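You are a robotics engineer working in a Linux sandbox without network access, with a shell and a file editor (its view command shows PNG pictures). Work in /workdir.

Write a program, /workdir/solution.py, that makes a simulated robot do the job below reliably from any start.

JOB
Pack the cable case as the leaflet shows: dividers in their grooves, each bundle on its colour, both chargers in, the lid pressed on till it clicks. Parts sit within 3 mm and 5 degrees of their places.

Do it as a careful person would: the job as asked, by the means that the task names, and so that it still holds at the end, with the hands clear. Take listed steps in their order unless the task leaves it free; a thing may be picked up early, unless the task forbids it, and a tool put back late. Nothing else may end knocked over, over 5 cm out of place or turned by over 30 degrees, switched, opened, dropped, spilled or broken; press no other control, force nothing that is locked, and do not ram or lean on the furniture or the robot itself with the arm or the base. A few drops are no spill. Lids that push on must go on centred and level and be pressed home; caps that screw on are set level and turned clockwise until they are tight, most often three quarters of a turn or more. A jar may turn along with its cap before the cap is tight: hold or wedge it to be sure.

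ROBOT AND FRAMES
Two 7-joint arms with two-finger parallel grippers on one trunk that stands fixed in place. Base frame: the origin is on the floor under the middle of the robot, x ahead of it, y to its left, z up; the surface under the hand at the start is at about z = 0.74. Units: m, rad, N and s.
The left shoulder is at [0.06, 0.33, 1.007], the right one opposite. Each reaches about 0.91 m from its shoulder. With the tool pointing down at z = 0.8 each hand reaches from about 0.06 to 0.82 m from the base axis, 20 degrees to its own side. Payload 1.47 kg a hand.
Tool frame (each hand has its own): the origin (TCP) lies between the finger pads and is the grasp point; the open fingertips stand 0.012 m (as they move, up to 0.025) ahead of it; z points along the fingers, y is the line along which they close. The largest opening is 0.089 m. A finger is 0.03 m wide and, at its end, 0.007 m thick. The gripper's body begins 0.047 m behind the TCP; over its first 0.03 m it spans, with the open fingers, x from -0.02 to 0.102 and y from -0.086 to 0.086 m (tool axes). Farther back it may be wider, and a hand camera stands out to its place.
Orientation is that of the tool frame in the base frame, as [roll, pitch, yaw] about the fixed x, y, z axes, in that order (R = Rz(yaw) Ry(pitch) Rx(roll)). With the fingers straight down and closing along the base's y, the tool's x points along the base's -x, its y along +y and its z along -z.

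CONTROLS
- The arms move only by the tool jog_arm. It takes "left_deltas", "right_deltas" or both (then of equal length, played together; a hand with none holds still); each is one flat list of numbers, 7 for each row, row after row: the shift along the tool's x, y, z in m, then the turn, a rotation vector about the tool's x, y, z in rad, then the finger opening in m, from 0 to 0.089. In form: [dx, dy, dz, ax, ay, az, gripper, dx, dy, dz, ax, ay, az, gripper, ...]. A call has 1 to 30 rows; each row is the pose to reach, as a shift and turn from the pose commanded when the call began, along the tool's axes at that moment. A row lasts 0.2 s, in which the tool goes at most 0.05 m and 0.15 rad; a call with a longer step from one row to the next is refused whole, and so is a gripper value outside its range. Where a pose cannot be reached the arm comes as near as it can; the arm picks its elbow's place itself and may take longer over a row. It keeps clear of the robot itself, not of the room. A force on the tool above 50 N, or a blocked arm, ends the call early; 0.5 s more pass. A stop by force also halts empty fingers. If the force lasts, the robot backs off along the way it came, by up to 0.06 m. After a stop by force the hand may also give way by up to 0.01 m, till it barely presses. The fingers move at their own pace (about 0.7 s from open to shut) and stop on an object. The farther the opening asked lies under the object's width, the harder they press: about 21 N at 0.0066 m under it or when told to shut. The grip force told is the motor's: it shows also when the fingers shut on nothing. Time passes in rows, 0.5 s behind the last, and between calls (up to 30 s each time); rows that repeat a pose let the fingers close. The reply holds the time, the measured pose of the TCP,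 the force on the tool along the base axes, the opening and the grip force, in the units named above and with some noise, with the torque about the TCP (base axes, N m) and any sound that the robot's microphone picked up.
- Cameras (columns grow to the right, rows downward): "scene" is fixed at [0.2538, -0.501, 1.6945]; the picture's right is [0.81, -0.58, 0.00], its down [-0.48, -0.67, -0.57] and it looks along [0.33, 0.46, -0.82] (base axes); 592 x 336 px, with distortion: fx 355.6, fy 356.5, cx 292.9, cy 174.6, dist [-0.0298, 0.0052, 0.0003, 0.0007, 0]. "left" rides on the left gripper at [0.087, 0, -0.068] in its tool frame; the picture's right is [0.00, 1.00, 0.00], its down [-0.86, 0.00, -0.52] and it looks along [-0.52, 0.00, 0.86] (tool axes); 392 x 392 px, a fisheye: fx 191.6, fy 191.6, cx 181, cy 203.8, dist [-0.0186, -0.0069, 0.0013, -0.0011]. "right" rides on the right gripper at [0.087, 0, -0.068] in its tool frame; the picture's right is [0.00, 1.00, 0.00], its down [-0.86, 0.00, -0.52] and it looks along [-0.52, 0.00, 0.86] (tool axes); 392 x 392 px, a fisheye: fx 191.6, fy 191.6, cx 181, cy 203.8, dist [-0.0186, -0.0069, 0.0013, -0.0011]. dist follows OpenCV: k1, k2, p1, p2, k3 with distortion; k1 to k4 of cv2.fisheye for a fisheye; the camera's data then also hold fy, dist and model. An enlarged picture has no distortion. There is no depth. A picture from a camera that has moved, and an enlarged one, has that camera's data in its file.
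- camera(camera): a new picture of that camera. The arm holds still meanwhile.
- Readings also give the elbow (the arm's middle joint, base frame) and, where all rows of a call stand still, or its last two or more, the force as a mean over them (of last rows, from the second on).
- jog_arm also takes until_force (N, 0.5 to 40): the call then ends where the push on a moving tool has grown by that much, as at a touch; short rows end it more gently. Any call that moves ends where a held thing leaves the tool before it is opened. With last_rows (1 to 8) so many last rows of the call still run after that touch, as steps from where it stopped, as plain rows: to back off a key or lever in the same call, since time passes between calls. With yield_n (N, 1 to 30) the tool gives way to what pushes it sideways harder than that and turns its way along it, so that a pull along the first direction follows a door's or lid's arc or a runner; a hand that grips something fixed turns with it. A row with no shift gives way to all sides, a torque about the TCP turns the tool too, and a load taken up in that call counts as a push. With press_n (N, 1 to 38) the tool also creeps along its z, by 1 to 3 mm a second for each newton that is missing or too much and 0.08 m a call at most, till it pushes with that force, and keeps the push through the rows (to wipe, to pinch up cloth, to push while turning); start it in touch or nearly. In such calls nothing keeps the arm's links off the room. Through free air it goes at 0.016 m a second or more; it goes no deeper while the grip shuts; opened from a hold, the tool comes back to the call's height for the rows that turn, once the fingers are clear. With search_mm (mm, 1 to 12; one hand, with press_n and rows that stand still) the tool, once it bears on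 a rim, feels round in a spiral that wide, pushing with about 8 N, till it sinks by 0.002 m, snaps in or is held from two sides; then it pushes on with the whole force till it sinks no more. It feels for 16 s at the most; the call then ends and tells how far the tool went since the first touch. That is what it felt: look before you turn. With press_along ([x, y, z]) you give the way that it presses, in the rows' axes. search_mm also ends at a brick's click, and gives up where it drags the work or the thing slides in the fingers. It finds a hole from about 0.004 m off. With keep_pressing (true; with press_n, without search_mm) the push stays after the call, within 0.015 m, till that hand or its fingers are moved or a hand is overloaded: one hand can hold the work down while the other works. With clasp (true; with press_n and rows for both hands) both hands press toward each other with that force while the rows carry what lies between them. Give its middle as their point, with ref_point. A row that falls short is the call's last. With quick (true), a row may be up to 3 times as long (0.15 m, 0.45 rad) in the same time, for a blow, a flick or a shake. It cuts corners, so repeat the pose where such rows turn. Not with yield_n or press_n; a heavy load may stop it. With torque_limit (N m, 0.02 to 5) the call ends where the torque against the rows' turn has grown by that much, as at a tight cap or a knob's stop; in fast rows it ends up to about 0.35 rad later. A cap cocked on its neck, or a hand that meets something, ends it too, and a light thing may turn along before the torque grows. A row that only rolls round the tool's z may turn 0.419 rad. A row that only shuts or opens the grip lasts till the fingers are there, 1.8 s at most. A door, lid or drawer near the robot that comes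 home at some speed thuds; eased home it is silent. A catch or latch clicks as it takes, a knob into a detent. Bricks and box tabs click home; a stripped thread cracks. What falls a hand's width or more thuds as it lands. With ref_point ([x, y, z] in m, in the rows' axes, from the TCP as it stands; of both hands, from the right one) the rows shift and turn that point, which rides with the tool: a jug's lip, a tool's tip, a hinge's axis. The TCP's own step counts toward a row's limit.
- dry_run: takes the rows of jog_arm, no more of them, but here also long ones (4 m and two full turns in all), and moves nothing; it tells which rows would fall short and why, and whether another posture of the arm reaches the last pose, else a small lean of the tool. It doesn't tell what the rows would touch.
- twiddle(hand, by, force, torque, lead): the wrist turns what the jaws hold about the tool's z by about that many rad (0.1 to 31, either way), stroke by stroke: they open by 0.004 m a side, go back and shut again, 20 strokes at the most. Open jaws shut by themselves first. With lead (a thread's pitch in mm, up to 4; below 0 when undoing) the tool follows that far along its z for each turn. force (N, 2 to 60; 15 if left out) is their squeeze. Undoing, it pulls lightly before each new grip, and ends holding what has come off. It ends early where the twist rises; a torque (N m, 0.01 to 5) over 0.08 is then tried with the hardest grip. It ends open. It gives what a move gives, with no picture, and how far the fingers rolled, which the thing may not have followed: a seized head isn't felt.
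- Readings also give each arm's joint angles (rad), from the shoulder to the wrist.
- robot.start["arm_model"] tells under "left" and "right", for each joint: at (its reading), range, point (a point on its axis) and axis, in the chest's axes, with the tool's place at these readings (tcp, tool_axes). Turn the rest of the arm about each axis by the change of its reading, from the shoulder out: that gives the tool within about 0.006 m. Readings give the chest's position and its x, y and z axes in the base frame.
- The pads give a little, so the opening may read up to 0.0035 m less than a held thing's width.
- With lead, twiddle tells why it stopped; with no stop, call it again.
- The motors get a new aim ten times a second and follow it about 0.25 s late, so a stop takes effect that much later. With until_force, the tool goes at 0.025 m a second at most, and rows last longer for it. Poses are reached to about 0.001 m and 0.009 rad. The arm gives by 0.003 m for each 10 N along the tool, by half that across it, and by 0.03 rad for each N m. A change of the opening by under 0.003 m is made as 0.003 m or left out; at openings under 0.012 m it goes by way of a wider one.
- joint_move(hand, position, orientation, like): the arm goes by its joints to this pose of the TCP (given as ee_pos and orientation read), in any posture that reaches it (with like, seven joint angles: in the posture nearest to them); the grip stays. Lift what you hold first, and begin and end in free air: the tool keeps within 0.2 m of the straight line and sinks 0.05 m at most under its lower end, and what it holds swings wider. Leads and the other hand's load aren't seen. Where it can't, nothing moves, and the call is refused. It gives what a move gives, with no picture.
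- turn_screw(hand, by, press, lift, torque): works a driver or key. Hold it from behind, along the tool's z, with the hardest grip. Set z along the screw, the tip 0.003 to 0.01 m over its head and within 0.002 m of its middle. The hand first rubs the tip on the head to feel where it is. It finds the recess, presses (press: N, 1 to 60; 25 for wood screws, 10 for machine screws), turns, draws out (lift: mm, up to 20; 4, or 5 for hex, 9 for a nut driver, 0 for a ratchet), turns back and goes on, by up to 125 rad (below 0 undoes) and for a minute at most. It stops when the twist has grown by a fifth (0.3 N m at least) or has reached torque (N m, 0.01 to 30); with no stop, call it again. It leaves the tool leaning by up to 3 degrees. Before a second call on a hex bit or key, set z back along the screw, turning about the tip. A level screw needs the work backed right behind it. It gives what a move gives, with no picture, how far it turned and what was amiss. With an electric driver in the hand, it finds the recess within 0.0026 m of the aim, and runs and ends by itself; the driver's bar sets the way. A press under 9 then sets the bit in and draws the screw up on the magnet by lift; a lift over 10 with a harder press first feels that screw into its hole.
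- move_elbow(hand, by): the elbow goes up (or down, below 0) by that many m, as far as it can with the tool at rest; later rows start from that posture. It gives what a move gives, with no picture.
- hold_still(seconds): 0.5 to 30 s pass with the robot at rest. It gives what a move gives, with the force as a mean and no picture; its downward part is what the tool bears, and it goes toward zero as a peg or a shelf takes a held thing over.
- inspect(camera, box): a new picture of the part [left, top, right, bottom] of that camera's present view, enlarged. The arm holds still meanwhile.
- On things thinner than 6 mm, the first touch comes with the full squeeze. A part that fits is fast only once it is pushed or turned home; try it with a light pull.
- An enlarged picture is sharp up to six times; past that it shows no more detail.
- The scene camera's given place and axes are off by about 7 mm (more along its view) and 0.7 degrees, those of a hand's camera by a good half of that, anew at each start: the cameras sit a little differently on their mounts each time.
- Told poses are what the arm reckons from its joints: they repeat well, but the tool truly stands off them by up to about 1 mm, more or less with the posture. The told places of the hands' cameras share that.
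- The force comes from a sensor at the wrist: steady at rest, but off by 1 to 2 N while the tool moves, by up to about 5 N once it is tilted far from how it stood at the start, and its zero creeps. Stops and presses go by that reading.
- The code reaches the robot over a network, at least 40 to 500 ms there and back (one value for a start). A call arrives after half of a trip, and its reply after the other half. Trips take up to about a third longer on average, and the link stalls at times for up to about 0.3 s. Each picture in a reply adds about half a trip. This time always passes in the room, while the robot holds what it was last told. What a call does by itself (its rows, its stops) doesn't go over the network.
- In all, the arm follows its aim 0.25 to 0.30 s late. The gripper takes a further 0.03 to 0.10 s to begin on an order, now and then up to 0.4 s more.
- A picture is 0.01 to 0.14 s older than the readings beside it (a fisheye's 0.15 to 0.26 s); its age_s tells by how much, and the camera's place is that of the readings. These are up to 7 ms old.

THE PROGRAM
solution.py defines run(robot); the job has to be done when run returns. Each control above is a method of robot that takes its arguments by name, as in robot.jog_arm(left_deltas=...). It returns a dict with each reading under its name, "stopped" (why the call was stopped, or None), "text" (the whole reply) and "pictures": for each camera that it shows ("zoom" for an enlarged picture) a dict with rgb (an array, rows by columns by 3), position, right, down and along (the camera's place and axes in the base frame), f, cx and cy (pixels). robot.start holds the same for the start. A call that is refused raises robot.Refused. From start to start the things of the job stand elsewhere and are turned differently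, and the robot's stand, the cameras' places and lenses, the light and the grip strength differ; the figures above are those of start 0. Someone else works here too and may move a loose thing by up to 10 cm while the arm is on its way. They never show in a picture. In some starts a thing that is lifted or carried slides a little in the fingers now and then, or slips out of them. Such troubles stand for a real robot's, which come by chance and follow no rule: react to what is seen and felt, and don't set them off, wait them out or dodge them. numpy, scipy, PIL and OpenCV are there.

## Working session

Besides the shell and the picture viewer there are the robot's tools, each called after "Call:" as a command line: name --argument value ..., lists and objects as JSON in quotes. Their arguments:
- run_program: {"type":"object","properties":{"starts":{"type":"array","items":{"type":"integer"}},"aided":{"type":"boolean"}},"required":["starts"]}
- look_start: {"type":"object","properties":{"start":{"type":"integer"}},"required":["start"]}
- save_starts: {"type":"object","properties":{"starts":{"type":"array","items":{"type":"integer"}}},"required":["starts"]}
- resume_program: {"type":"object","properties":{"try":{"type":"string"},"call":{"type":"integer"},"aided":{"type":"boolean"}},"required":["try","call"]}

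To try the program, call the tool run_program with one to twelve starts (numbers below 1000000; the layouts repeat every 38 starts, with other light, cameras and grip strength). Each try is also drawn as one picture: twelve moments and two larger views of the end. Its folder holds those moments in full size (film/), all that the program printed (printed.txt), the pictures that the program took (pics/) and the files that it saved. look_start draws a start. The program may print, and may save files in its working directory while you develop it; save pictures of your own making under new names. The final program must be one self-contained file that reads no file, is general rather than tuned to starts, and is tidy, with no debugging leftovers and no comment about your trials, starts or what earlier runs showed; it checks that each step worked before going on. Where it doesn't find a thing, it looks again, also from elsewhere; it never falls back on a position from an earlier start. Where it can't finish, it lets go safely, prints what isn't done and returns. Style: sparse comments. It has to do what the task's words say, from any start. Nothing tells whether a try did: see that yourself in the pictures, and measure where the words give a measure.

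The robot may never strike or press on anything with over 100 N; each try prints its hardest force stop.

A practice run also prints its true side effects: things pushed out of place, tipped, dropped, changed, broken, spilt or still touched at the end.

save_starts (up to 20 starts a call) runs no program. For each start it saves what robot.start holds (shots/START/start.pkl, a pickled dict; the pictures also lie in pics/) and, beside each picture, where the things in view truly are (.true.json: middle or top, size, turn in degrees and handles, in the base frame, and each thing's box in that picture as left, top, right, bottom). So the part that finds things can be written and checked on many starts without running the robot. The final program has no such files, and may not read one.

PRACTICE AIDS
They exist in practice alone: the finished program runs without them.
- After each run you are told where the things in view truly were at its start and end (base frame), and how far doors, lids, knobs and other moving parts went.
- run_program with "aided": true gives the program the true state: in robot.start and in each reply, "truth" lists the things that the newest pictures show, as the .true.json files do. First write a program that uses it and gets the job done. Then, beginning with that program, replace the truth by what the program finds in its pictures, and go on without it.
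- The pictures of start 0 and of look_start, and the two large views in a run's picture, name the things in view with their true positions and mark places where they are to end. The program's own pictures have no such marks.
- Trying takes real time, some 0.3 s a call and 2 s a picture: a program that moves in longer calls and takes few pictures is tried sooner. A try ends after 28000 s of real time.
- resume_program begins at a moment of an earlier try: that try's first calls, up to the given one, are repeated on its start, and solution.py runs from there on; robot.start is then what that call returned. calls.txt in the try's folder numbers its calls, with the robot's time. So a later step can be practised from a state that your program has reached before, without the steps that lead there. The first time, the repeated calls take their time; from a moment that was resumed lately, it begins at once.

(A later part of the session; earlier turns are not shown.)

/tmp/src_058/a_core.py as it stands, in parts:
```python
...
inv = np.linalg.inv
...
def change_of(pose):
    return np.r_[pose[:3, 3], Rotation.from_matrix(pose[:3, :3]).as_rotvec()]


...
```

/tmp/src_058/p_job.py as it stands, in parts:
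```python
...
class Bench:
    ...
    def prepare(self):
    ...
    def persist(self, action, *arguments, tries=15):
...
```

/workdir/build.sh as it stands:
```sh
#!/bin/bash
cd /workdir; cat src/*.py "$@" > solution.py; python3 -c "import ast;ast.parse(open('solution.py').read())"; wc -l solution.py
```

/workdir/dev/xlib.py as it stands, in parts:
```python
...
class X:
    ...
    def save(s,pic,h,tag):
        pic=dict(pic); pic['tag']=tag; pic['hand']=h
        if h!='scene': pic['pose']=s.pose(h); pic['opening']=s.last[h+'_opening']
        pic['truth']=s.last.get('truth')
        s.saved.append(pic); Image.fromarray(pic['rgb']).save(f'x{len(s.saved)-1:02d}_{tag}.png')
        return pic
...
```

View /workdir/runs/058_start117/film.png

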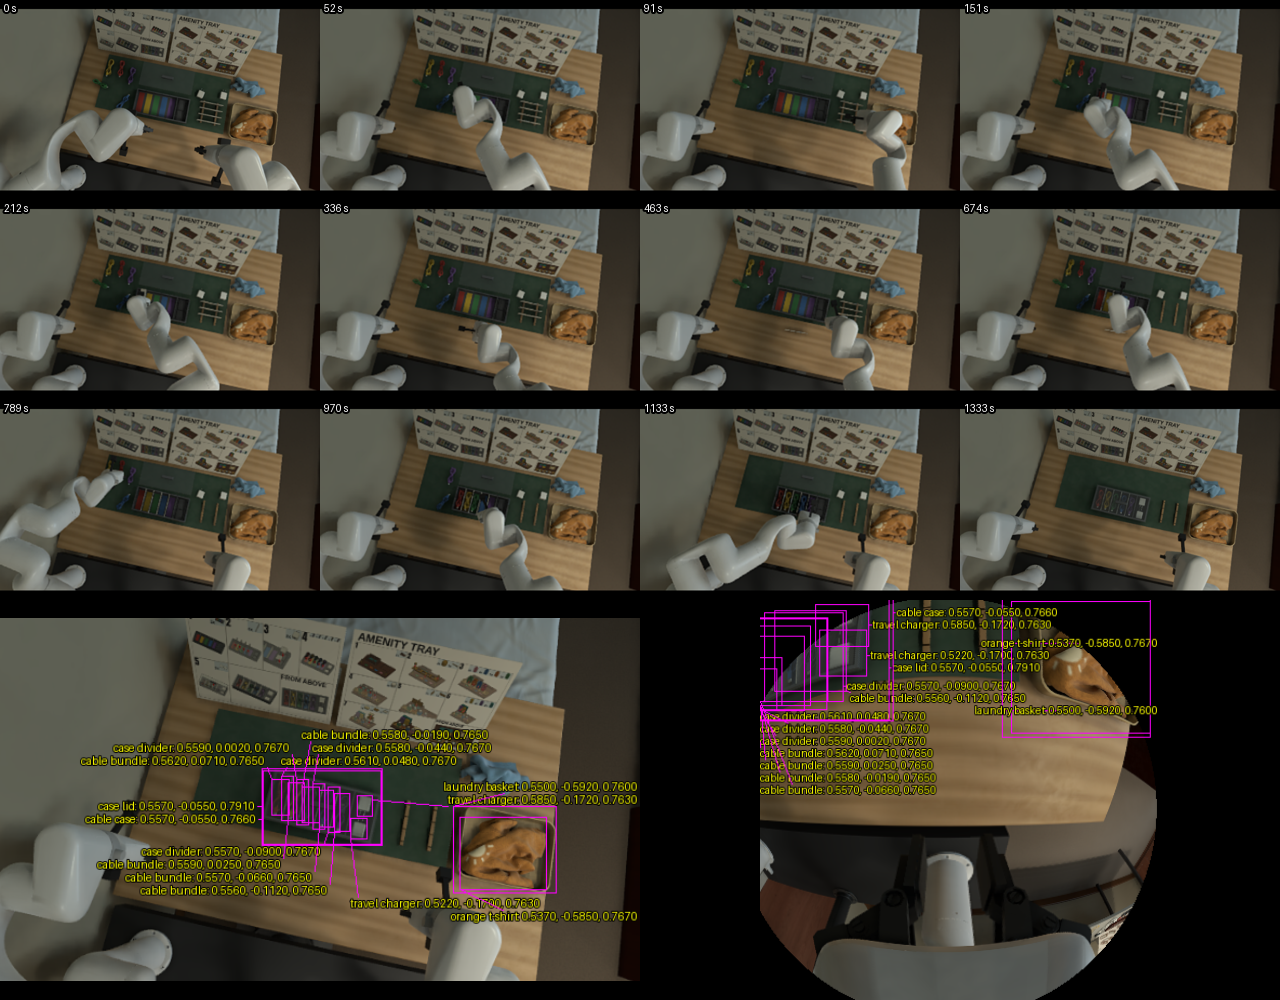

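```bash
cd /workdir && sed -n 40,260p runs/058_start117/calls.txt | awk '{printf "%s %s %s | ", $1,$2,substr($4,1,4)}' | fold -w 230; echo; ls runs/058_start117/pics | sed -n 20,90p | tr '\n' ' '; cat dev/resume.py dev/rec.py; cat src/c_divider.py
```

```text
40 70.0 jog_ | 41 70.1 came | 42 72.6 join | 43 73.9 jog_ | 44 76.5 jog_ | 45 80.1 jog_ | 46 80.3 came | 47 81.9 jog_ | 48 83.4 jog_ | 49 85.9 join | 50 87.8 jog_ | 51 88.0 came | 52 91.3 join | 53 92.7 jog_ | 54 92.9 insp | 55 94
.1 jog_ | 56 98.2 jog_ | 57 99.6 jog_ | 58 101.7 jog_ | 59 102.9 jog_ | 60 108.0 jog_ | 61 109.2 jog_ | 62 110.4 jog_ | 63 110.6 came | 64 111.0 insp | 65 112.6 jog_ | 66 114.7 jog_ | 67 115.9 jog_ | 68 117.9 jog_ | 69 119.1 jog_ 
| 70 121.5 jog_ | 71 122.8 jog_ | 72 125.0 jog_ | 73 126.2 jog_ | 74 128.2 jog_ | 75 129.6 jog_ | 76 131.9 jog_ | 77 132.9 jog_ | 78 134.5 jog_ | 79 135.5 jog_ | 80 136.4 jog_ | 81 137.6 jog_ | 82 138.7 jog_ | 83 139.6 jog_ | 84 1
40.8 jog_ | 85 141.8 jog_ | 86 142.9 jog_ | 87 144.6 jog_ | 88 146.5 jog_ | 89 147.6 jog_ | 90 149.6 jog_ | 91 150.8 jog_ | 92 153.5 jog_ | 93 155.6 jog_ | 94 157.3 jog_ | 95 158.5 jog_ | 96 159.8 jog_ | 97 161.9 join | 98 163.0 j
og_ | 99 163.2 came | 100 166.0 join | 101 167.1 jog_ | 102 169.8 jog_ | 103 172.6 jog_ | 104 174.3 jog_ | 105 175.5 jog_ | 106 177.6 join | 107 178.8 jog_ | 108 179.0 came | 109 181.4 join | 110 183.4 jog_ | 111 183.6 insp | 112 
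184.9 join | 113 186.1 jog_ | 114 186.3 insp | 115 188.1 join | 116 189.2 jog_ | 117 191.1 join | 118 192.3 jog_ | 119 192.5 insp | 120 194.5 join | 121 196.5 jog_ | 122 196.7 insp | 123 198.9 join | 124 200.0 jog_ | 125 203.6 joi
n | 126 204.9 jog_ | 127 206.1 jog_ | 128 210.2 jog_ | 129 212.0 jog_ | 130 214.2 jog_ | 131 215.3 jog_ | 132 220.2 jog_ | 133 221.4 jog_ | 134 222.8 jog_ | 135 227.2 jog_ | 136 228.4 jog_ | 137 230.3 jog_ | 138 232.0 jog_ | 139 2
34.4 join | 140 235.6 jog_ | 141 235.7 came | 142 237.1 join | 143 238.2 jog_ | 144 238.4 insp | 145 239.9 join | 146 241.1 jog_ | 147 241.2 insp | 148 243.3 join | 149 244.5 jog_ | 150 248.0 join | 151 249.2 jog_ | 152 250.3 jog_
 | 153 254.5 jog_ | 154 255.6 jog_ | 155 257.7 jog_ | 156 259.7 jog_ | 157 262.6 join | 158 264.2 join | 159 265.8 jog_ | 160 269.9 jog_ | 161 271.3 jog_ | 162 272.4 jog_ | 163 275.4 jog_ | 164 279.1 join | 165 281.6 join | 166 28
6.3 jog_ | 167 287.5 jog_ | 168 287.7 came | 169 288.1 insp | 170 289.7 jog_ | 171 291.8 jog_ | 172 292.9 jog_ | 173 294.9 jog_ | 174 296.1 jog_ | 175 297.9 jog_ | 176 299.1 jog_ | 177 300.8 jog_ | 178 301.9 jog_ | 179 303.8 jog_ 
| 180 305.0 jog_ | 181 307.3 jog_ | 182 308.3 jog_ | 183 309.7 jog_ | 184 310.7 jog_ | 185 311.6 jog_ | 186 312.6 jog_ | 187 313.5 jog_ | 188 314.6 jog_ | 189 315.6 jog_ | 190 316.5 jog_ | 191 317.4 jog_ | 192 318.6 jog_ | 193 320
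.0 jog_ | 194 324.5 jog_ | 195 326.1 jog_ | 196 330.4 jog_ | 197 331.5 jog_ | 198 333.4 jog_ | 199 334.4 jog_ | 200 335.6 jog_ | 201 337.5 jog_ | 202 339.9 join | 203 341.3 jog_ | 204 341.5 came | 205 344.5 join | 206 345.6 jog_ |
 207 348.4 jog_ | 208 351.1 jog_ | 209 352.8 jog_ | 210 354.0 jog_ | 211 356.1 join | 212 357.2 jog_ | 213 357.4 came | 214 360.1 join | 215 362.0 jog_ | 216 362.2 insp | 217 363.6 join | 218 364.7 jog_ | 219 364.9 insp | 220 367.
3 join | 221 369.2 jog_ | 222 369.4 came | 223 372.7 join | 224 374.1 jog_ | 225 374.2 insp | 226 375.5 jog_ | 227 379.4 jog_ | 228 380.5 jog_ | 229 382.7 jog_ | 230 383.8 jog_ | 231 388.8 jog_ | 232 389.9 jog_ | 233 391.1 jog_ | 
234 391.3 came | 235 391.7 insp | 236 393.4 jog_ | 237 395.5 jog_ | 238 396.6 jog_ | 239 398.4 jog_ | 240 399.6 jog_ | 241 401.7 jog_ | 242 403.1 jog_ | 243 405.4 jog_ | 244 406.4 jog_ | 245 407.9 jog_ | 246 408.9 jog_ | 247 409.8
 jog_ | 248 410.8 jog_ | 249 411.7 jog_ | 250 412.6 jog_ | 251 413.8 jog_ | 252 414.8 jog_ | 253 415.7 jog_ | 254 416.7 jog_ | 255 418.0 jog_ | 256 422.9 jog_ | 257 424.1 jog_ | 258 425.4 jog_ | 259 428.9 jog_ | 260 430.0 jog_ | 
037_right.png 040_right.json 040_right.png 044_right.json 044_right.png 048_right.json 048_right.png 051_right.json 051_right.png 058_right.json 058_right.png 064_right.json 064_right.png 068_zoom.json 068_zoom.png 079_right.json 079_right.png 080_zoom.json 080_zoom.png 122_right.json 122_right.png 132_right.json 132_right.png 136_zoom.json 136_zoom.png 139_zoom.json 139_zoom.png 145_zoom.json 145_zoom.png 148_zoom.json 148_zoom.png 170_right.json 170_right.png 173_zoom.json 173_zoom.png 177_zoom.json 177_zoom.png 201_right.json 201_right.png 202_zoom.json 202_zoom.png 240_right.json 240_right.png 250_right.json 250_right.png 253_zoom.json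 253_zoom.png 256_zoom.json 256_zoom.png 259_right.json 259_right.png 263_zoom.json 263_zoom.png 272_right.json 272_right.png 273_zoom.json 273_zoom.png 308_right.json 308_right.png 317_right.json 317_right.png 320_zoom.json 320_zoom.png 324_zoom.json 324_zoom.png 327_right.json 327_right.png 330_zoom.json 330_zoom.png 340_right.json 340_right.png def resumed(robot, run, call, k):
    """Job state for a resumed try."""
    import os
    base = pickle.load(open(f'/workdir/shots/{k}/start.pkl', 'rb')); L = [e for e in pickle.load(open(f'/workdir/runs/{run}/log.pkl', 'rb')) if e['n'] <= call + 1 and 'case' in e]
    global W
    W = R = Watch(robot); R.trace = open('trace.txt', 'w'); now = robot.start; R.start = base
    job = Packer(R); R.attach(job); R.n = call
    now = robot.hold_still(seconds=0.5)
    for a in job.arms:
        e = [e for e in L if e['side'] == a.side][-1]; a.mount, a.height = e['mount'], e['height']
        a.take_in(now); a.aim = a.tool; a.gap = 0.0 if a.squeeze > 5 else a.opening
    job.case = L[-1]['case']; job.origin = [e for e in L if 'calibrate' not in e['stack']][0]['case']
    return job, R
def run(robot):
    job, R = resumed(robot, *RESUME)
    try: MAIN(job, R)
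    except Setback as e: print('GAVE UP', e)
    finally:
        R.dump(); R.trace.close(); print(verdict(R.r.camera(camera='scene')['truth']))


import pickle, sys, traceback
np.set_printoptions(precision=2, suppress=True, linewidth=200)
class Recorder:
    def __init__(s, robot):
        s.r, s.start, s.Refused, s.log, s.last, s.n, s.arms, s.tag = robot, robot.start, robot.Refused, [], robot.start, 0, {}, None
    def __getattr__(s, name):
        def call(**kw):
            s.n += 1
            r = getattr(s.r, name)(**kw); s.last = {**s.last, **r}
            if name in ('camera', 'inspect'):
                h = kw['camera']; p = dict(r['pictures']['zoom' if name == 'inspect' else h])
                p['rgb'] = cv2.imencode('.png', p['rgb'])[1]
                stack = [f.name for f in traceback.extract_stack()[:-1]]
                e = dict(n=s.n, side=h, pic=p, stack=stack[stack.index('run') + 1:] if 'run' in stack else stack, truth=r.get('truth'), clock=s.last['clock'], tag=s.tag)
                if h != 'scene':
                    T = s.arms[h].tool
                    e.update(tool=T, opening=s.arms[h].opening, mount=s.arms[h].mount, height=getattr(s.arms[h], 'height', None), case=s.job.case)
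                s.log.append(e)
            return r
        return call
    def things(s, name): return [t for t in s.last['truth'] if t['name'] == name]
    def dump(s): pickle.dump(s.log, open('log.pkl', 'wb'))
    def attach(s, job):
        s.job = job; s.arms = {a.side: a for a in job.arms}


# A divider. Its origin is the middle of its lower edge; x runs along it.

DIVIDER_END, DIVIDER_TOP = 66.5 * MM, 31 * MM
DIVIDER = corners((-DIVIDER_END - 0.2 * MM, -1.7 * MM, 0), (DIVIDER_END + 0.2 * MM, 1.7 * MM, DIVIDER_TOP))
# Seen as a plate, its origin is its middle and z stands on its face. UPRIGHTS lead from there to either edge.
PLATE = corners(*np.outer((-1, 1), (DIVIDER_END + 0.2 * MM, DIVIDER_TOP / 2, 1.7 * MM)))
UPRIGHTS = [turn(x=way * np.pi / 2) @ shift(z=-DIVIDER_TOP / 2) for way in (1, -1)]


def plate_outline(view, pose):
    return silhouette(view, pose, PLATE, BLUISH, 2 * MM)


def divider_outline(view, pose):
    return silhouette(view, pose, DIVIDER, BLUISH, 1.3 * MM)


def strips(chart, blob):
    """Yields the poses of the divider-sized rectangles that a patch fills."""
    every = round(2 * MM / chart.pitch)
    x, y = np.mgrid[-44:45, -44:45] * every * chart.pitch
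    image, masks = np.float32(blob[::every, ::every]), {}
    for yaw in np.arange(0, 180, 3) * DEG:
        along, across = np.abs(x * np.cos(yaw) + y * np.sin(yaw)), np.abs(y * np.cos(yaw) - x * np.sin(yaw))
        inside, around = ((along < 0.064 + band) & (across < 0.014 + band) for band in (0, 0.008))
        masks[yaw] = (1.6 * inside - 0.6 * around) / inside.sum()
    for _ in range(3):
        scores = {yaw: cv2.filter2D(image, -1, mask, borderType=cv2.BORDER_CONSTANT) for yaw, mask in masks.items()}
        yaw, score = max(scores.items(), key=lambda item: item[1].max())
        if score.max() < 0.55:
            return
        middle = chart.points[::every, ::every][score > score.max() - 0.01].mean(0)
        yield (pose := level(middle, yaw_of(chart.pose) + yaw))
        image[chart.within(pose, 0.05, 0.016)[::every, ::every]] *= 0.4


def divider_blobs(chart, ignore):
    """The boxes round the long white patches of a chart; patches that run together are told apart."""
    white = whiteness(chart.rgb) * (chart.seen & ~ignore)
    bright = cv2.dilate(white, np.ones((round(36 * MM / chart.pitch) | 1,) * 2))
    ridge = white - cv2.morphologyEx(white, cv2.MORPH_OPEN, np.ones((round(50 * MM / chart.pitch) | 1,) * 2))
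    for blob in chart.blobs((white > 0.62 * bright) & (ridge > 0.5 * chart.view.rgb.mean()), 200e-6):
        pose, length, width = chart.box(blob)
        if 108 * MM < length < 160 * MM and width < min(38 * MM, 1.7 * blob.sum() * chart.pitch**2 / length):
            yield pose, length, width
        elif chart.clean(blob, 0, 18 * MM).sum() * chart.pitch**2 > 2200e-6:
            yield from ((pose, 2 * DIVIDER_END, DIVIDER_TOP) for pose in strips(chart, blob))


def is_wall(pose, cross_walls, leeway):
    """Whether a long thing at a pose in the case's frame is one of its walls."""
    (along_x, x), (along_y, y) = pose[:2, ::3]
    if abs(along_x) > 0.996:
        return abs(x) < 0.02 and np.abs(y - cross_walls).min() < leeway
    return abs(along_y) > 0.996 and abs(abs(x) - 0.065) < leeway and abs(y) < 0.11


def standing_dividers(chart, blobs):
    """The poses of the standing dividers among the blobs of a chart drawn at the height of their tops."""
    for pose, length, width in blobs:
        if 122 * MM < length < 150 * MM and width < 22 * MM:
            away = -np.sign(apply(inv(pose), chart.view.eye)[1])
            yield pose @ shift(0, away * max(width / 2 - 2.5 * MM, 0), -DIVIDER_TOP)


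def upright_of(divider):
    """The one of the UPRIGHTS that leads to this divider's pose from a plate that faces up."""
    return UPRIGHTS[int(divider[2, 1] < 0)]


def measure_divider(views, box, ignore):
    """The pose of a divider that stands or lies anyhow, from two views across a box near it, or None."""
    ends = []
    for view in views:
        chart = Chart(view, box, 0.11, 0.08, 0.8 * MM)
        blobs = (blob for blob in divider_blobs(chart, ignore(chart)) if abs(blob[0][:3, 0] @ box[:3, 0]) > 0.95)
        if (blob := min(blobs, key=lambda blob: distance(blob[0], box), default=None)) is None:
            return None
        ends.append(apply(blob[0], np.outer((-0.5, 0.5), (blob[1], 0, 0))))
    if np.diff(ends[0], axis=0)[0] @ np.diff(ends[1], axis=0)[0] < 0:
        ends[1] = ends[1][::-1]
    first, last = (crossing(views, points)[0] for points in zip(*ends))
    middle = sighting(first, last) @ shift(norm(last - first) / 2)
    guesses = [middle @ turn(x=roll * DEG) for roll in (0, 25, -25, 50, -50, 90)]
    guesses += [raised(middle @ turn(x=roll * DEG), -0.012) for roll in (70, 90, 110)]
    spread, reaches = (4 * MM, 4 * MM, 4 * MM, 0.25, 0.06, 0.06), np.array([5, 4, 3, 2, 1.5, 1, 0.8]) * MM
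    plate, _, share = max((fit(views, guess, plate_outline, spread, reaches) for guess in guesses), key=lambda r: r[2])
    if abs(np.sin(roll_of(plate))) < 0.15:
        plate = plate @ turn(x=-roll_of(plate))
    return min((plate @ upright for upright in UPRIGHTS), key=tilt_of) if share > 0.5 else None


def sight_divider(view, pose, reach):
    """A standing divider's pose from its top, seen from just above, or None. The end at +x sets its x."""
    chart = Chart(view, pose @ shift(z=DIVIDER_TOP), DIVIDER_END - reach, reach, 0.25 * MM)
    white = whiteness(chart.rgb) * chart.seen
    ridge = white - cv2.morphologyEx(white, cv2.MORPH_OPEN, np.ones((1, 41)))
    rows = (ridge.max(1) > 0.25 * view.rgb.mean()) & (chart.x[:, 0] > 0.015)
    if rows.sum() < 60:
        return None
    weights = np.clip(ridge / ridge.max(1, keepdims=True).clip(1) - 0.4, 0, 0.2)[rows]
    slope, side, _, _ = theilslopes((weights * chart.y[rows]).sum(1) / weights.sum(1), chart.x[rows, 0], method="joint")
    pose = pose @ level((0, side, 0), slope)
    chart = Chart(view, pose @ shift(DIVIDER_END - 5 * MM, 0, DIVIDER_TOP), reach + 5 * MM, 0.9 * MM, 0.1 * MM)
    profile = gaussian_filter1d(whiteness(chart.rgb).mean(1), 2)
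    fall = np.argmax(profile < 0.72 * np.minimum(profile[:30].mean(), np.roll(profile, 25)))
    if fall < 30 or abs(slope) > 0.15:
        return None
    end = fall - 10 + np.argmin(np.gradient(profile)[fall - 10:fall + 10])
    return pose @ shift(chart.x[end, 0] - 5 * MM)
```

```bash
cd /workdir && python3 - <<'E'
from PIL import Image
d='runs/058_start117/pics/'
names=['079_right','080_zoom','122_right','201_right','202_zoom','272_right']
ims=[Image.open(d+n+'.png').convert('RGB') for n in names]
print([i.size for i in ims])
W=Image.new('RGB',(3*600,2*600))
for k,i in enumerate(ims):
    i=i.resize((600,600),Image.LANCZOS).point(lambda v:min(255,int(v*1.8)))
    W.paste(i,((k%3)*600,(k//3)*600))
W.save('/tmp/m117.png')
E
cat src/b_case.py; sed -n 1,420p src/a_core.py
```

```text
[(392, 392), (392, 392), (392, 392), (392, 392), (392, 392), (392, 392)]


# The case. Its origin is the middle of its underside; y runs from the charger bay to the red lane.

COLOURS = ("purple", "blue", "green", "yellow", "red")
HUES = ((272, 28), (212, 18), (128, 26), (52, 11), (4, 14))
CONTRASTS = np.array([(0.3, -1, 0.7), (-1, 0.1, 0.9), (-0.7, 1, -0.3), (0.55, 0.45, -1), (1, -0.5, -0.5)])
BLUISH, WHITISH = np.array([(-0.3, 0.1, 1.0), (0.4, 0.2, 0.5)])
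FLOOR, RIM = 4 * MM, 36 * MM
LANES = (-57.9 + 46 * np.arange(5)) * MM
GROOVES = (-35.1 + 46 * np.arange(4)) * MM
BAY, CROSS_WALLS = -116.3 * MM, np.array([-152, -81.5, 152]) * MM
PATCH_EDGES = np.vstack([
    loop(rectangle(-58 * MM, 58 * MM, y - 16 * MM, y + 16 * MM, FLOOR), weights, 7 * MM)
    for y, weights in zip(LANES, CONTRASTS)
])
OUTER_EDGES = loop(rectangle(-70, 70, -155, 155, 36) * MM, BLUISH, 5 * MM)
INNER_EDGES = np.vstack([
    loop(rectangle(-64, 64, y0, y1, 36)[::-1] * MM, BLUISH, 5 * MM) for y0, y1 in ((-149, -83.6), (-79.5, 149))
])


def colour_mask(rgb, colour):
    hue, saturation, value = cv2.split(cv2.cvtColor(rgb / 255, cv2.COLOR_RGB2HSV))
    middle, width = HUES[colour]
    least = (0.2, 0.36, 0.38, 0.5, 0.4)[colour]
    return (np.abs((hue - middle + 180) % 360 - 180) < width) & (saturation > least) & (value > 0.07)


def whiteness(rgb):
    return np.maximum(2 * rgb.min(-1) - rgb.max(-1), 0)


def is_wood(rgb):
    red, green, blue = np.moveaxis(rgb, -1, 0)
    return (red > green) & (green > 1.15 * blue) & (blue > 0.35 * red)


def case_outline(grooves=(), patches=True):
    """The edges of the case with dividers in these grooves."""
    def outline(view, pose):
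        eye = apply(inv(pose), view.eye)
        facing = np.cross(INNER_EDGES[:, 3:6], eye - INNER_EDGES[:, :3])[:, 2] < -8 * MM
        edges = [OUTER_EDGES, INNER_EDGES[facing]]
        for y in GROOVES[list(grooves)]:
            far = np.sign(y - eye[1])
            edges.append(edge(*[(x * far, y + 1.9 * MM * far, RIM) for x in (0.06, -0.06)], WHITISH, 5 * MM))
        if patches:
            floor = PATCH_EDGES[:, :3]
            mouth = floor + (eye - floor) * (RIM - FLOOR) / (eye[2] - FLOOR)
            clear = (np.abs(mouth[:, 0]) < 62 * MM) & (mouth[:, 1] > -78 * MM) & (mouth[:, 1] < 147 * MM)
            for y in GROOVES[list(grooves)]:
                clear &= (floor[:, 1] - y) * (mouth[:, 1] - y) > 3.5 * MM * np.abs(floor[:, 1] - y)
            edges.append(PATCH_EDGES[clear])
        return np.vstack(edges)

    return outline


def spot_case(view, height):
    """The case's rough pose from its row of five colours, or None."""
    chart = Chart(view, shift(0.55, 0, height + FLOOR), 0.4, 0.65, 4 * MM)
    maps = [cv2.blur(np.float32(colour_mask(chart.rgb, k) & chart.seen), (5, 5)) for k in range(5)]
    best = 0, None
    for yaw in np.arange(0, 360, 4) * DEG:
        score = 0
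        for share, y in zip(maps, LANES):
            total = 0
            for x in (-0.044, -0.015, 0.015, 0.044):
                rows, columns, _ = apply(turn(z=yaw), (x, y, 0)) / chart.pitch
                total = total + cv2.warpAffine(share, np.float32([[1, 0, -columns], [0, 1, -rows]]), share.shape[::-1])
            score = score + np.sqrt(total / 4) / 5
        if score.max() > best[0]:
            x, y, _ = chart.points[score >= score.max() - 1e-3].mean(0)
            best = score.max(), level((x, y, height), yaw)
    return best[1] if best[0] > 0.62 else None


def lanes_agree(view, pose):
    votes = []
    for colour, y in enumerate(LANES):
        points = apply(pose, [(x, y + side, 0.018) for x in np.linspace(-0.04, 0.04, 9) for side in (-0.007, 0.007)])
        points = points[view.sees(points)]
        if len(points) > 8:
            votes.append(np.argmax(CONTRASTS @ view.sample(view.project(points)[None])[0].mean(0)) == colour)
    return 2 * sum(votes) >= len(votes)


def fit_case(view, pose, outline, reach):
    """The case's pose near a guess, or None."""
    found = refine(view, pose, outline, reach, LYING, 0.4)
    if found is None or not lanes_agree(view, found):
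        return None
    return level((*found[:2, 3], pose[2, 3]), yaw_of(found))


def over_case(chart, case):
    """The cells of a chart in which the case is seen."""
    layers = apply(inv(case), [at_height(chart.view, chart.points, case[2, 3] + z) for z in (RIM, RIM / 2, 0)])
    return (np.abs(layers[..., :2]) < (0.072, 0.157)).all(-1).any(0)
"""Packs the cable case: dividers, cable bundles, chargers, lid."""

import itertools
from contextlib import suppress
from dataclasses import dataclass, replace

import cv2
import numpy as np
from scipy.ndimage import binary_erosion, binary_fill_holes, gaussian_filter1d
from scipy.spatial.transform import Rotation
from scipy.stats import theilslopes

cv2.setNumThreads(1)

MM = 0.001
DEG = np.pi / 180
TABLE = 0.74
CRUISE, CARRY = TABLE + 0.125, TABLE + 0.104
LYING = (3 * MM, 3 * MM, 0.5 * MM, 0.001, 0.001, 0.03)
inv = np.linalg.inv
norm = np.linalg.norm


class Setback(Exception):
    """A step did not work; it may be tried again."""


class Blocked(Setback):
    """The fingers could not take a thing at the place they tried."""


class OutOfReach(Setback):
    """No arm can get to a place."""


# Poses are 4 x 4 matrices.


def shift(x=0.0, y=0.0, z=0.0):
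    pose = np.eye(4)
    pose[:3, 3] = x, y, z
    return pose


def turn(x=0.0, y=0.0, z=0.0):
    pose = np.eye(4)
    pose[:3, :3] = cv2.Rodrigues(np.array([x, y, z], float))[0]
    return pose


def frame(origin, axes):
    pose = shift(*origin)
    pose[:3, :3] = Rotation.from_matrix(np.transpose(axes)).as_matrix()
    return pose


def step(change):
    return shift(*change[:3]) @ turn(*change[3:])


def change_of(pose):
    return np.r_[pose[:3, 3], Rotation.from_matrix(pose[:3, :3]).as_rotvec()]


def apply(pose, points):
    return np.asarray(points, float) @ pose[:3, :3].T + pose[:3, 3]


def place_of(pose):
    return pose[:3, 3].copy()


def yaw_of(pose):
    return np.arctan2(pose[1, 0], pose[0, 0])


def roll_of(pose):
    return np.arctan2(pose[2, 1], pose[2, 2])


def distance(pose, other):
    return norm(place_of(pose) - place_of(other))


def tilt_of(pose):
    return np.arccos(np.clip(pose[2, 2], -1, 1))


def level(position, yaw):
    return shift(*position) @ turn(z=yaw)


def raised(pose, height):
    return shift(z=height) @ pose


def aloft(pose, height=CRUISE):
    return raised(pose, max(height - pose[2, 3], 0))


def backed(tool, length):
    """The tool's pose drawn back upwards, within the plane of its pads."""
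    way = np.array([0, 0, 1]) - tool[2, 1] * tool[:3, 1]
    return shift(*length * way / norm(way)) @ tool


def twisted(pose, angle):
    return level(place_of(pose), angle) @ shift(*-place_of(pose)) @ pose


def heading(tool):
    return np.arctan2(tool[0, 1], -tool[1, 1])


def wrap(angle):
    return (angle + np.pi) % (2 * np.pi) - np.pi


def corners(low, high):
    return np.array(list(itertools.product(*zip(low, high))), float)


def hand(yaw, lean=0.0, roll=0.0):
    """Fingers down, camera towards yaw; lean swings the fingers towards the camera's side."""
    return turn(z=yaw) @ turn(x=np.pi + roll) @ turn(y=lean)


def finger_length(opening):
    return 0.025 - 0.013 * (max(opening - 0.008, 0) / 0.081) ** 2.6


def pinch(spot, yaw=0.0, lean=0.0, roll=0.0, width=0.0):
    """The tool's pose with the fingertips over a spot and their lowest corner level with it."""
    return spot @ shift(z=0.015 * abs(np.sin(lean))) @ hand(yaw, lean, roll) @ shift(z=-finger_length(width))


def sighting(start, end):
    """The pose at start whose x points at end and whose y is level."""
    x, y, z = end - start
    return level(start, np.arctan2(y, x)) @ turn(y=-np.arctan2(z, np.hypot(x, y)))


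def between(start, end, part):
    change = change_of(inv(start) @ end)
    return start @ step(part * change)


# Pictures.


class View:
    """A picture from a hand's camera, which rides at mount on the tool."""

    def __init__(self, picture, tool, opening, mount):
        self.rgb = cv2.GaussianBlur(picture["rgb"].astype(np.float32), (0, 0), 0.7)
        self.focal = np.array([picture["f"], picture.get("fy", picture["f"])])
        self.centre = np.array([picture["cx"], picture["cy"]]) - 0.5
        self.model, self.dist = picture.get("model"), np.array(picture.get("dist", []), float)
        self.camera, self.tool, self.opening = tool @ mount, tool, opening

    @property
    def eye(self):
        return self.camera[:3, 3]

    def project(self, points):
        local = (np.asarray(points) - self.eye) @ self.camera[:3, :3]
        side, depth = local[..., :2], local[..., 2:]
        if self.model == "fisheye":
            radius = norm(side, axis=-1, keepdims=True) + 1e-9
            angle = np.arctan2(radius, depth)
            side = side / radius * angle * np.polyval([*self.dist[::-1], 1], np.minimum(angle, 1.3) ** 2)
        else:
            side = side / np.maximum(depth, 1e-3)
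        return side * self.focal + self.centre

    def pixel_size(self, point):
        return norm(point - self.eye) / self.focal[0]

    def sees(self, points):
        pixels = self.project(points)
        seen = ((pixels > 2) & (pixels < np.array(self.rgb.shape[1::-1]) - 3)).all(-1)
        if self.model == "fisheye":
            seen &= norm(pixels - self.centre, axis=-1) < 0.98 * self.focal[0]
        eye, local = apply(inv(self.tool), self.eye), apply(inv(self.tool), points)
        half = self.opening / 2
        for x in np.linspace(-0.016, 0.016, 5):
            part = (eye[0] - x) / np.maximum(eye[0] - local[..., 0], 1e-6)
            y = np.abs(eye[1] + part * (local[..., 1] - eye[1]))
            z = eye[2] + part * (local[..., 2] - eye[2])
            inner = half - MM - np.clip(-0.02 - z, 0, 1) * 1.5
            outer = half + 0.0155 + np.clip(0.006 - z, 0, 1) * 1.1
            finger = (z < finger_length(self.opening) + MM) & (y > inner) & (y < outer)
            seen &= ~((part < 1) & (finger | (z < -0.04)))
        return seen

    def sample(self, pixels):
        pixels = np.ascontiguousarray(pixels, np.float32)
        return cv2.remap(self.rgb, pixels, None, cv2.INTER_LINEAR, borderMode=cv2.BORDER_REPLICATE)


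class Chart:
    """A view redrawn on the xy plane of a pose, with rows along x and columns along y."""

    def __init__(self, view, pose, half_x, half_y, pitch):
        self.view, self.pose, self.pitch = view, pose, pitch
        self.x, self.y = np.meshgrid(
            np.arange(-half_x, half_x, pitch), np.arange(-half_y, half_y, pitch), indexing="ij"
        )
        self.points = apply(pose, np.dstack([self.x, self.y, 0 * self.x]))
        self.seen = view.sees(self.points)
        self.rgb = view.sample(view.project(self.points))

    def clean(self, mask, close=0.0, open_=0.0):
        mask = (mask & self.seen).astype(np.uint8)
        for operation, width in ((cv2.MORPH_CLOSE, close), (cv2.MORPH_OPEN, open_)):
            size = 2 * round(width / self.pitch / 2) + 1
            mask = cv2.morphologyEx(mask, operation, cv2.getStructuringElement(cv2.MORPH_ELLIPSE, (size, size)))
        return mask > 0

    def blobs(self, mask, least_area):
        count, labels, stats, _ = cv2.connectedComponentsWithStats(mask.astype(np.uint8))
        areas = stats[:, cv2.CC_STAT_AREA] * self.pitch**2
        return [labels == k for k in sorted(range(1, count), key=lambda k: -areas[k]) if areas[k] >= least_area]

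    def box(self, blob):
        """The smallest box round a blob: its pose (x along the long side), length and width."""
        flat = np.c_[self.x[blob], self.y[blob]].astype(np.float32) / np.float32(MM)
        (x, y), (length, width), angle = cv2.minAreaRect(flat)
        if length < width:
            length, width, angle = width, length, angle + 90
        return self.pose @ level((x * MM, y * MM, 0), angle * DEG), length * MM, width * MM

    def within(self, pose, half_x, half_y):
        local = np.abs(apply(inv(pose), self.points))
        return (local[..., 0] < half_x) & (local[..., 1] < half_y)

    def covered_by(self, points):
        """The cells in which a convex thing with these corners is seen."""
        flat = apply(inv(self.pose), at_height(self.view, points, self.pose[2, 3]))[:, 1::-1]
        cells = (flat - (self.y[0, 0], self.x[0, 0])) / self.pitch
        return cv2.fillConvexPoly(np.zeros(self.x.shape, np.uint8), cv2.convexHull(np.int32(cells.round())), 1) > 0

    def middle(self, mask):
        return self.points[mask].mean(0)

    def average(self, image, x, y, length, width):
        """For each cell, the image's mean over a box whose middle lies (x, y) from it."""
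        size = max(1, round(width / self.pitch)) | 1, max(1, round(length / self.pitch)) | 1
        move = np.float32([[1, 0, -y / self.pitch], [0, 1, -x / self.pitch]])
        means = cv2.blur(np.float32(image), size)
        return cv2.warpAffine(means, move, image.shape[::-1], borderMode=cv2.BORDER_REPLICATE)


def at_height(view, points, height):
    """Where the lines of sight through the points pass a height."""
    return view.eye + (points - view.eye) * (height - view.eye[2]) / (points[..., 2:] - view.eye[2])


def crossing(views, points):
    """Where the lines of sight through the points meet, and by how much they miss each other."""
    sights = [(point - view.eye) / norm(point - view.eye) for view, point in zip(views, points)]
    across = [np.eye(3) - np.outer(sight, sight) for sight in sights]
    point = np.linalg.solve(sum(across), sum(a @ view.eye for a, view in zip(across, views)))
    return point, sum(norm(a @ (point - view.eye)) for a, view in zip(across, views))


def measure_lump(views, centre, find_boxes):
    """The rough pose of the middle of a thing near a point, from the boxes round it in two views, or None."""
    boxes = [min(find_boxes(Chart(view, shift(*centre), 0.1, 0.1, MM)), default=None,
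                 key=lambda box: norm(place_of(box) - centre)) for view in views]
    if any(box is None for box in boxes):
        return None
    middle, miss = crossing(views, [place_of(box) for box in boxes])
    yaw = np.angle(sum(np.exp(2j * yaw_of(box)) for box in boxes)) / 2
    return level(middle, yaw) if miss < 8 * MM and 0 < middle[2] - TABLE < 0.08 else None


# Fitting a thing's edges to pictures. An edge point holds its place, its direction and the
# colour weights whose sum rises towards the left of that direction.


def edge(start, end, weights, spacing=4 * MM):
    start, end = np.array(start, float), np.array(end, float)
    length = norm(end - start)
    count = max(1, round(length / spacing))
    points = start + np.outer((np.arange(count) + 0.5) / count, end - start)
    return np.c_[points, np.tile(np.r_[(end - start) / length, weights], (count, 1))]


def loop(points, weights, spacing=4 * MM):
    return np.vstack([edge(a, b, weights, spacing) for a, b in zip(points, np.roll(points, -1, 0))])


def rectangle(x0, x1, y0, y1, z):
    return np.array([(x0, y0, z), (x1, y0, z), (x1, y1, z), (x0, y1, z)], float)


def silhouette(view, pose, vertices, weights, spacing):
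    pixels = view.project(apply(pose, vertices)).astype(np.float32)
    order = cv2.convexHull(pixels, clockwise=True, returnPoints=False)[:, 0]
    hull = vertices[order]
    sides = [(a, b) for a, b in zip(hull, np.roll(hull, -1, 0)) if norm(b - a) > 0.6 * spacing]
    return np.vstack([edge(a, b, weights, spacing) for a, b in sides])


def edge_pixels(view, pose, edges):
    pixels = view.project(apply(pose, edges[:, :3]))
    along = view.project(apply(pose, edges[:, :3] + MM * edges[:, 3:6])) - pixels
    along /= norm(along, axis=1, keepdims=True) + 1e-9
    return pixels, along, np.c_[along[:, 1], -along[:, 0]]


def match_edges(view, pose, edges, reach):
    """For each edge point: the pixel where the picture shows it, its normal and whether it was found."""
    pixels, along, normal = edge_pixels(view, pose, edges)
    span = max(reach / view.pixel_size(place_of(pose)), 2.0)
    offsets = np.arange(-span - 1.5, span + 1.51, 0.5)
    line = pixels[:, None] + offsets[None, :, None] * normal[:, None]
    colours = np.mean([view.sample(line + t * along[:, None]) for t in (-2, 0, 2)], axis=0)
    slope = 2 * gaussian_filter1d((colours * edges[:, None, 6:]).sum(2), 1.2, axis=1, order=1)
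    slope /= 0.5 * (colours.mean(2) + view.rgb.mean())
    best = 2 + np.argmax((slope * np.exp(-0.5 * (offsets / span) ** 2))[:, 2:-2], axis=1)
    rows = np.arange(len(best))
    best += np.argmax([slope[rows, best + k] for k in (-1, 0, 1)], axis=0) - 1
    before, peak, after = (slope[rows, best + k] for k in (-1, 0, 1))
    found = (peak > 0.015) & (peak >= before) & (peak >= after)
    fraction = np.clip(0.5 * (before - after) / (before - 2 * peak + after - 1e-9), -1, 1)
    return pixels + normal * (offsets[best] + 0.5 * fraction)[:, None], normal, found


def visible_edges(view, pose, outline):
    edges = outline(view, pose)
    return edges[view.sees(apply(pose, edges[:, :3]))]


def slide_to_edges(view, pose, outline, reach, swing, pitch):
    """The shift and yaw, on a grid, at which the outline meets the most contrast."""
    edges = visible_edges(view, pose, outline)
    if len(edges) < 8:
        return pose
    blur = max(0.6 * pitch / view.pixel_size(place_of(pose)), 0.7)
    smooth = cv2.GaussianBlur(np.log(view.rgb + 12), (0, 0), blur)
    lever = norm(edges[:, :2], axis=1).max()
    grid = np.arange(-round(reach / pitch), round(reach / pitch) + 1) * pitch
    shifts = np.array([(x, y, 0) for x in grid for y in grid]) @ pose[:3, :3].T
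    best = -np.inf, pose
    for yaw in np.arange(-round(swing * lever / pitch), round(swing * lever / pitch) + 1) * pitch / lever:
        turned = pose @ turn(z=yaw)
        normal = edge_pixels(view, turned, edges)[2] * blur
        pixels = view.project(apply(turned, edges[:, :3])[None] + shifts[:, None])
        inner, outer = (cv2.remap(smooth, np.float32(pixels + s * normal), None, cv2.INTER_LINEAR,
                                  borderMode=cv2.BORDER_REPLICATE) for s in (1, -1))
        score = np.tanh(4 * ((inner - outer) * edges[:, 6:]).sum(2)).sum(1)
        if score.max() > best[0]:
            best = score.max(), shift(*shifts[score.argmax()]) @ turned
    return best[1]


def fit(views, pose, outline, spread, reaches, mount_spread=None):
    """Refines a pose, and with mount_spread the camera's mount, on the edges in the views.

    spread is the expected error of each of the pose's six freedoms. Returns the pose, the
    mount's correction and the share of the edge points that were met.
    """
    prior = np.r_[spread, mount_spread or ()] + 1e-7
    state = np.zeros(len(prior))
    cameras = [view.camera for view in views]

    def adopt(state):
        mount = step(state[6:]) if mount_spread else np.eye(4)
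        for view, camera in zip(views, cameras):
            view.camera = camera @ mount
        return pose @ step(state[:6]), mount

    def misses(state):
        now = adopt(state)[0]
        return np.concatenate([
            ((view.project(apply(now, points)) - pixels) * normal).sum(1) * view.pixel_size(place_of(now))
            for view, points, pixels, normal in matches
        ])

    for reach in reaches:
        now, matches, total = adopt(state)[0], [], 0
        for view in views:
            edges = visible_edges(view, now, outline)
            total += len(edges)
            if len(edges):
                pixels, normal, found = match_edges(view, now, edges, reach)
                matches.append((view, edges[found, :3], pixels[found], normal[found]))
        if sum(len(match[1]) for match in matches) < 6:
            return (*adopt(0 * state), 0.0)
        miss = misses(state)
        slopes = np.array([(misses(state + d) - miss) / 1e-5 for d in 1e-5 * np.eye(len(state))]).T * prior
        move = np.zeros(len(state))
        for scale in np.geomspace(reach, max(reach / 5, 0.2 * MM), 6):
            weight = 1 / (1 + ((miss + slopes @ move) / scale) ** 2) ** 1.5 / (0.6 * MM) ** 2
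            normal_matrix = slopes.T * weight @ slopes + np.eye(len(state))
            move = -np.linalg.solve(normal_matrix, slopes.T * weight @ miss + state / prior)
        state = state + move * prior
    tolerance = max(0.5 * MM, 0.7 * views[0].pixel_size(place_of(pose)))
    share = (np.abs(misses(state)) < tolerance).sum() / total
    return (*adopt(state), share)


def refine(view, pose, outline, reach, spread, least_share):
    """A thing's pose within reach of a guess, or None."""
    if reach > 3 * MM:
        lever = np.abs(outline(view, pose)[:, :2]).max()
        pose = slide_to_edges(view, pose, outline, reach, min(0.7 * reach / lever, 0.2), max(reach / 7, MM))
    pose, _, share = fit([view], pose, outline, spread, np.array([3, 2, 1.5, 1, 0.8]) * MM)
    return pose if share > least_share else None
```

View /tmp/m117.png

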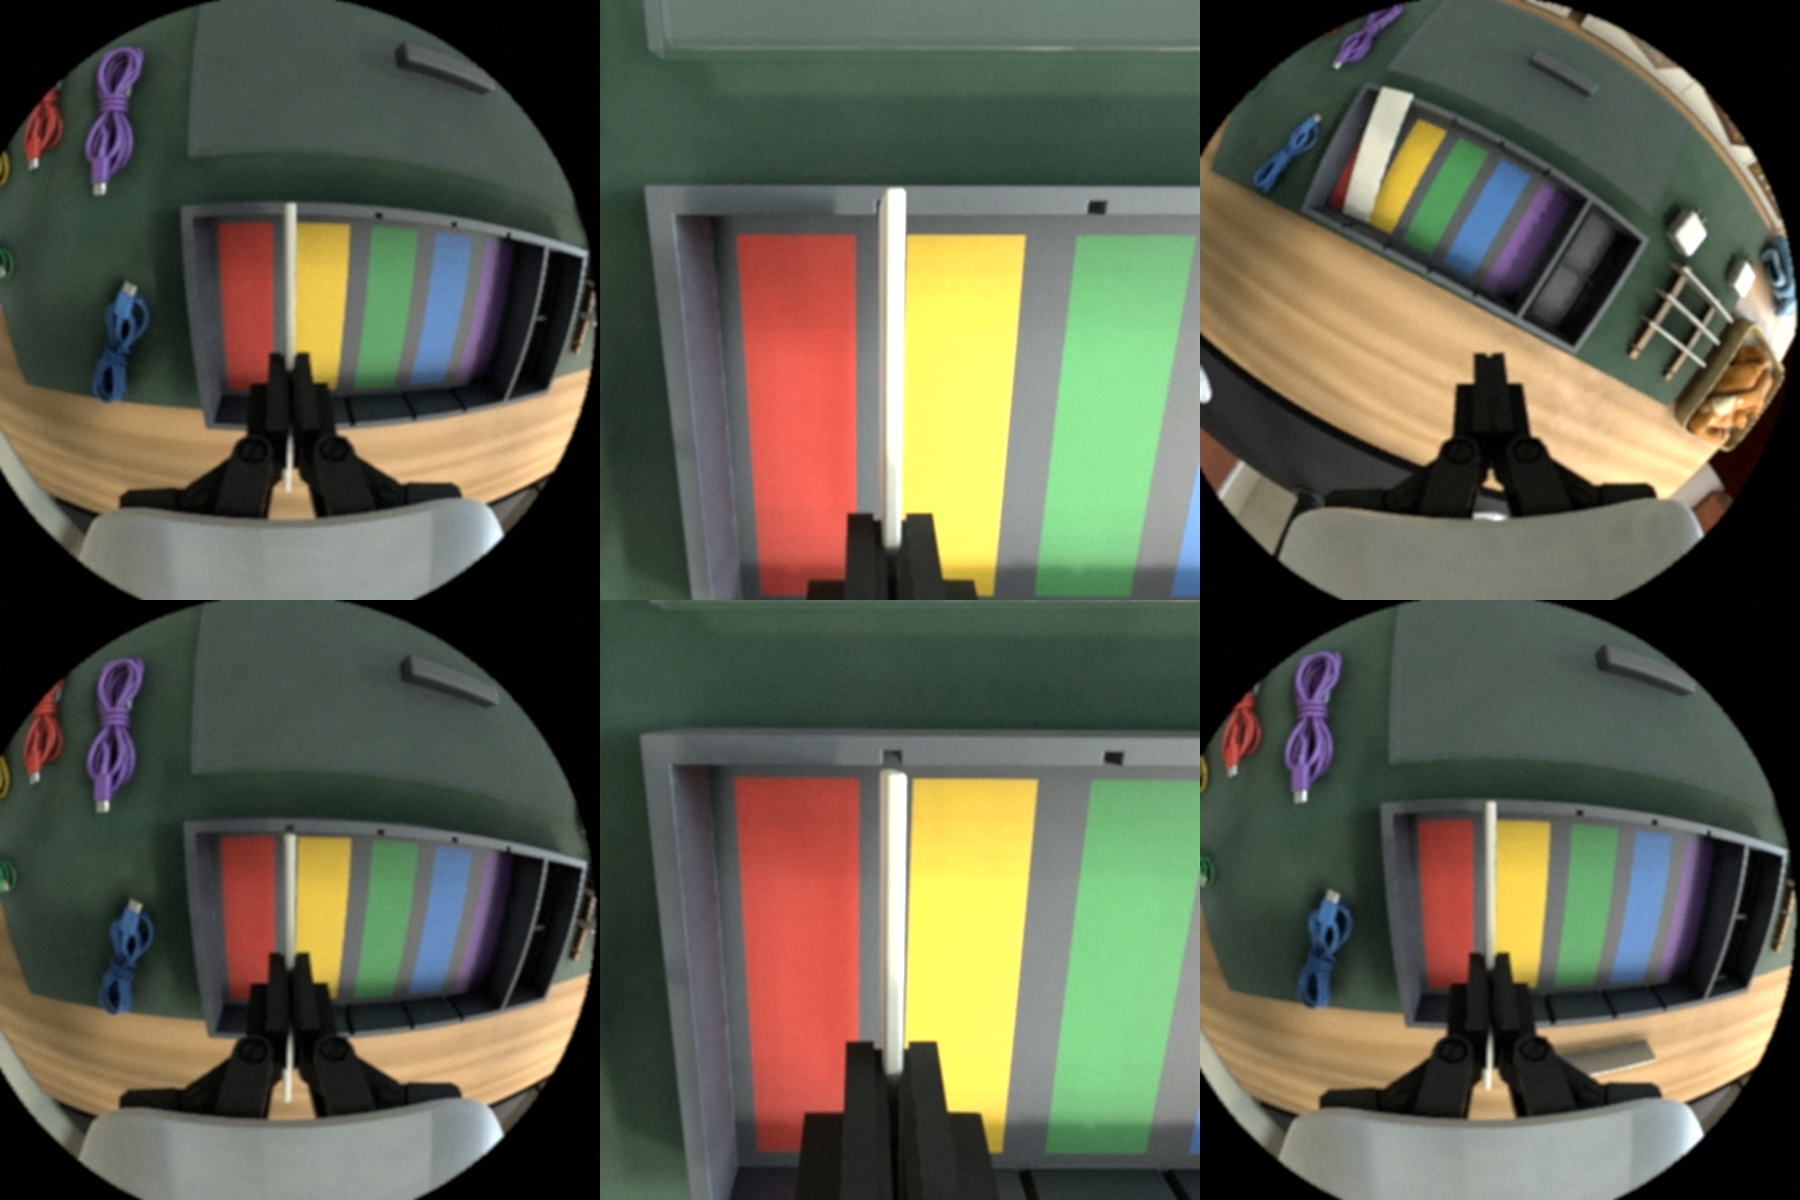

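```bash
cd /workdir && cat > dev/x14.py <<'E'
def MAIN(job, R):
    job.prepare()
    for a in job.arms: print(a.side, 'height', a.height, 'mount', (change_of(inv(a.told_mount) @ a.mount) * 1000).round(1))
    job.persist(job.set_divider, 3, tries=1)
    job.persist(job.set_divider, 2, tries=1)
E
./build.sh dev/rec.py dev/run.py dev/x14.py; grep -c . runs/051_start100/calls.txt; cat runs/051_start100/printed.txt
```

```text
2114 solution.py
746
set_divider: the divider did not find its second groove
set_divider: the divider is not down in its grooves
lay_bundle: the bundle is not in its lane
```

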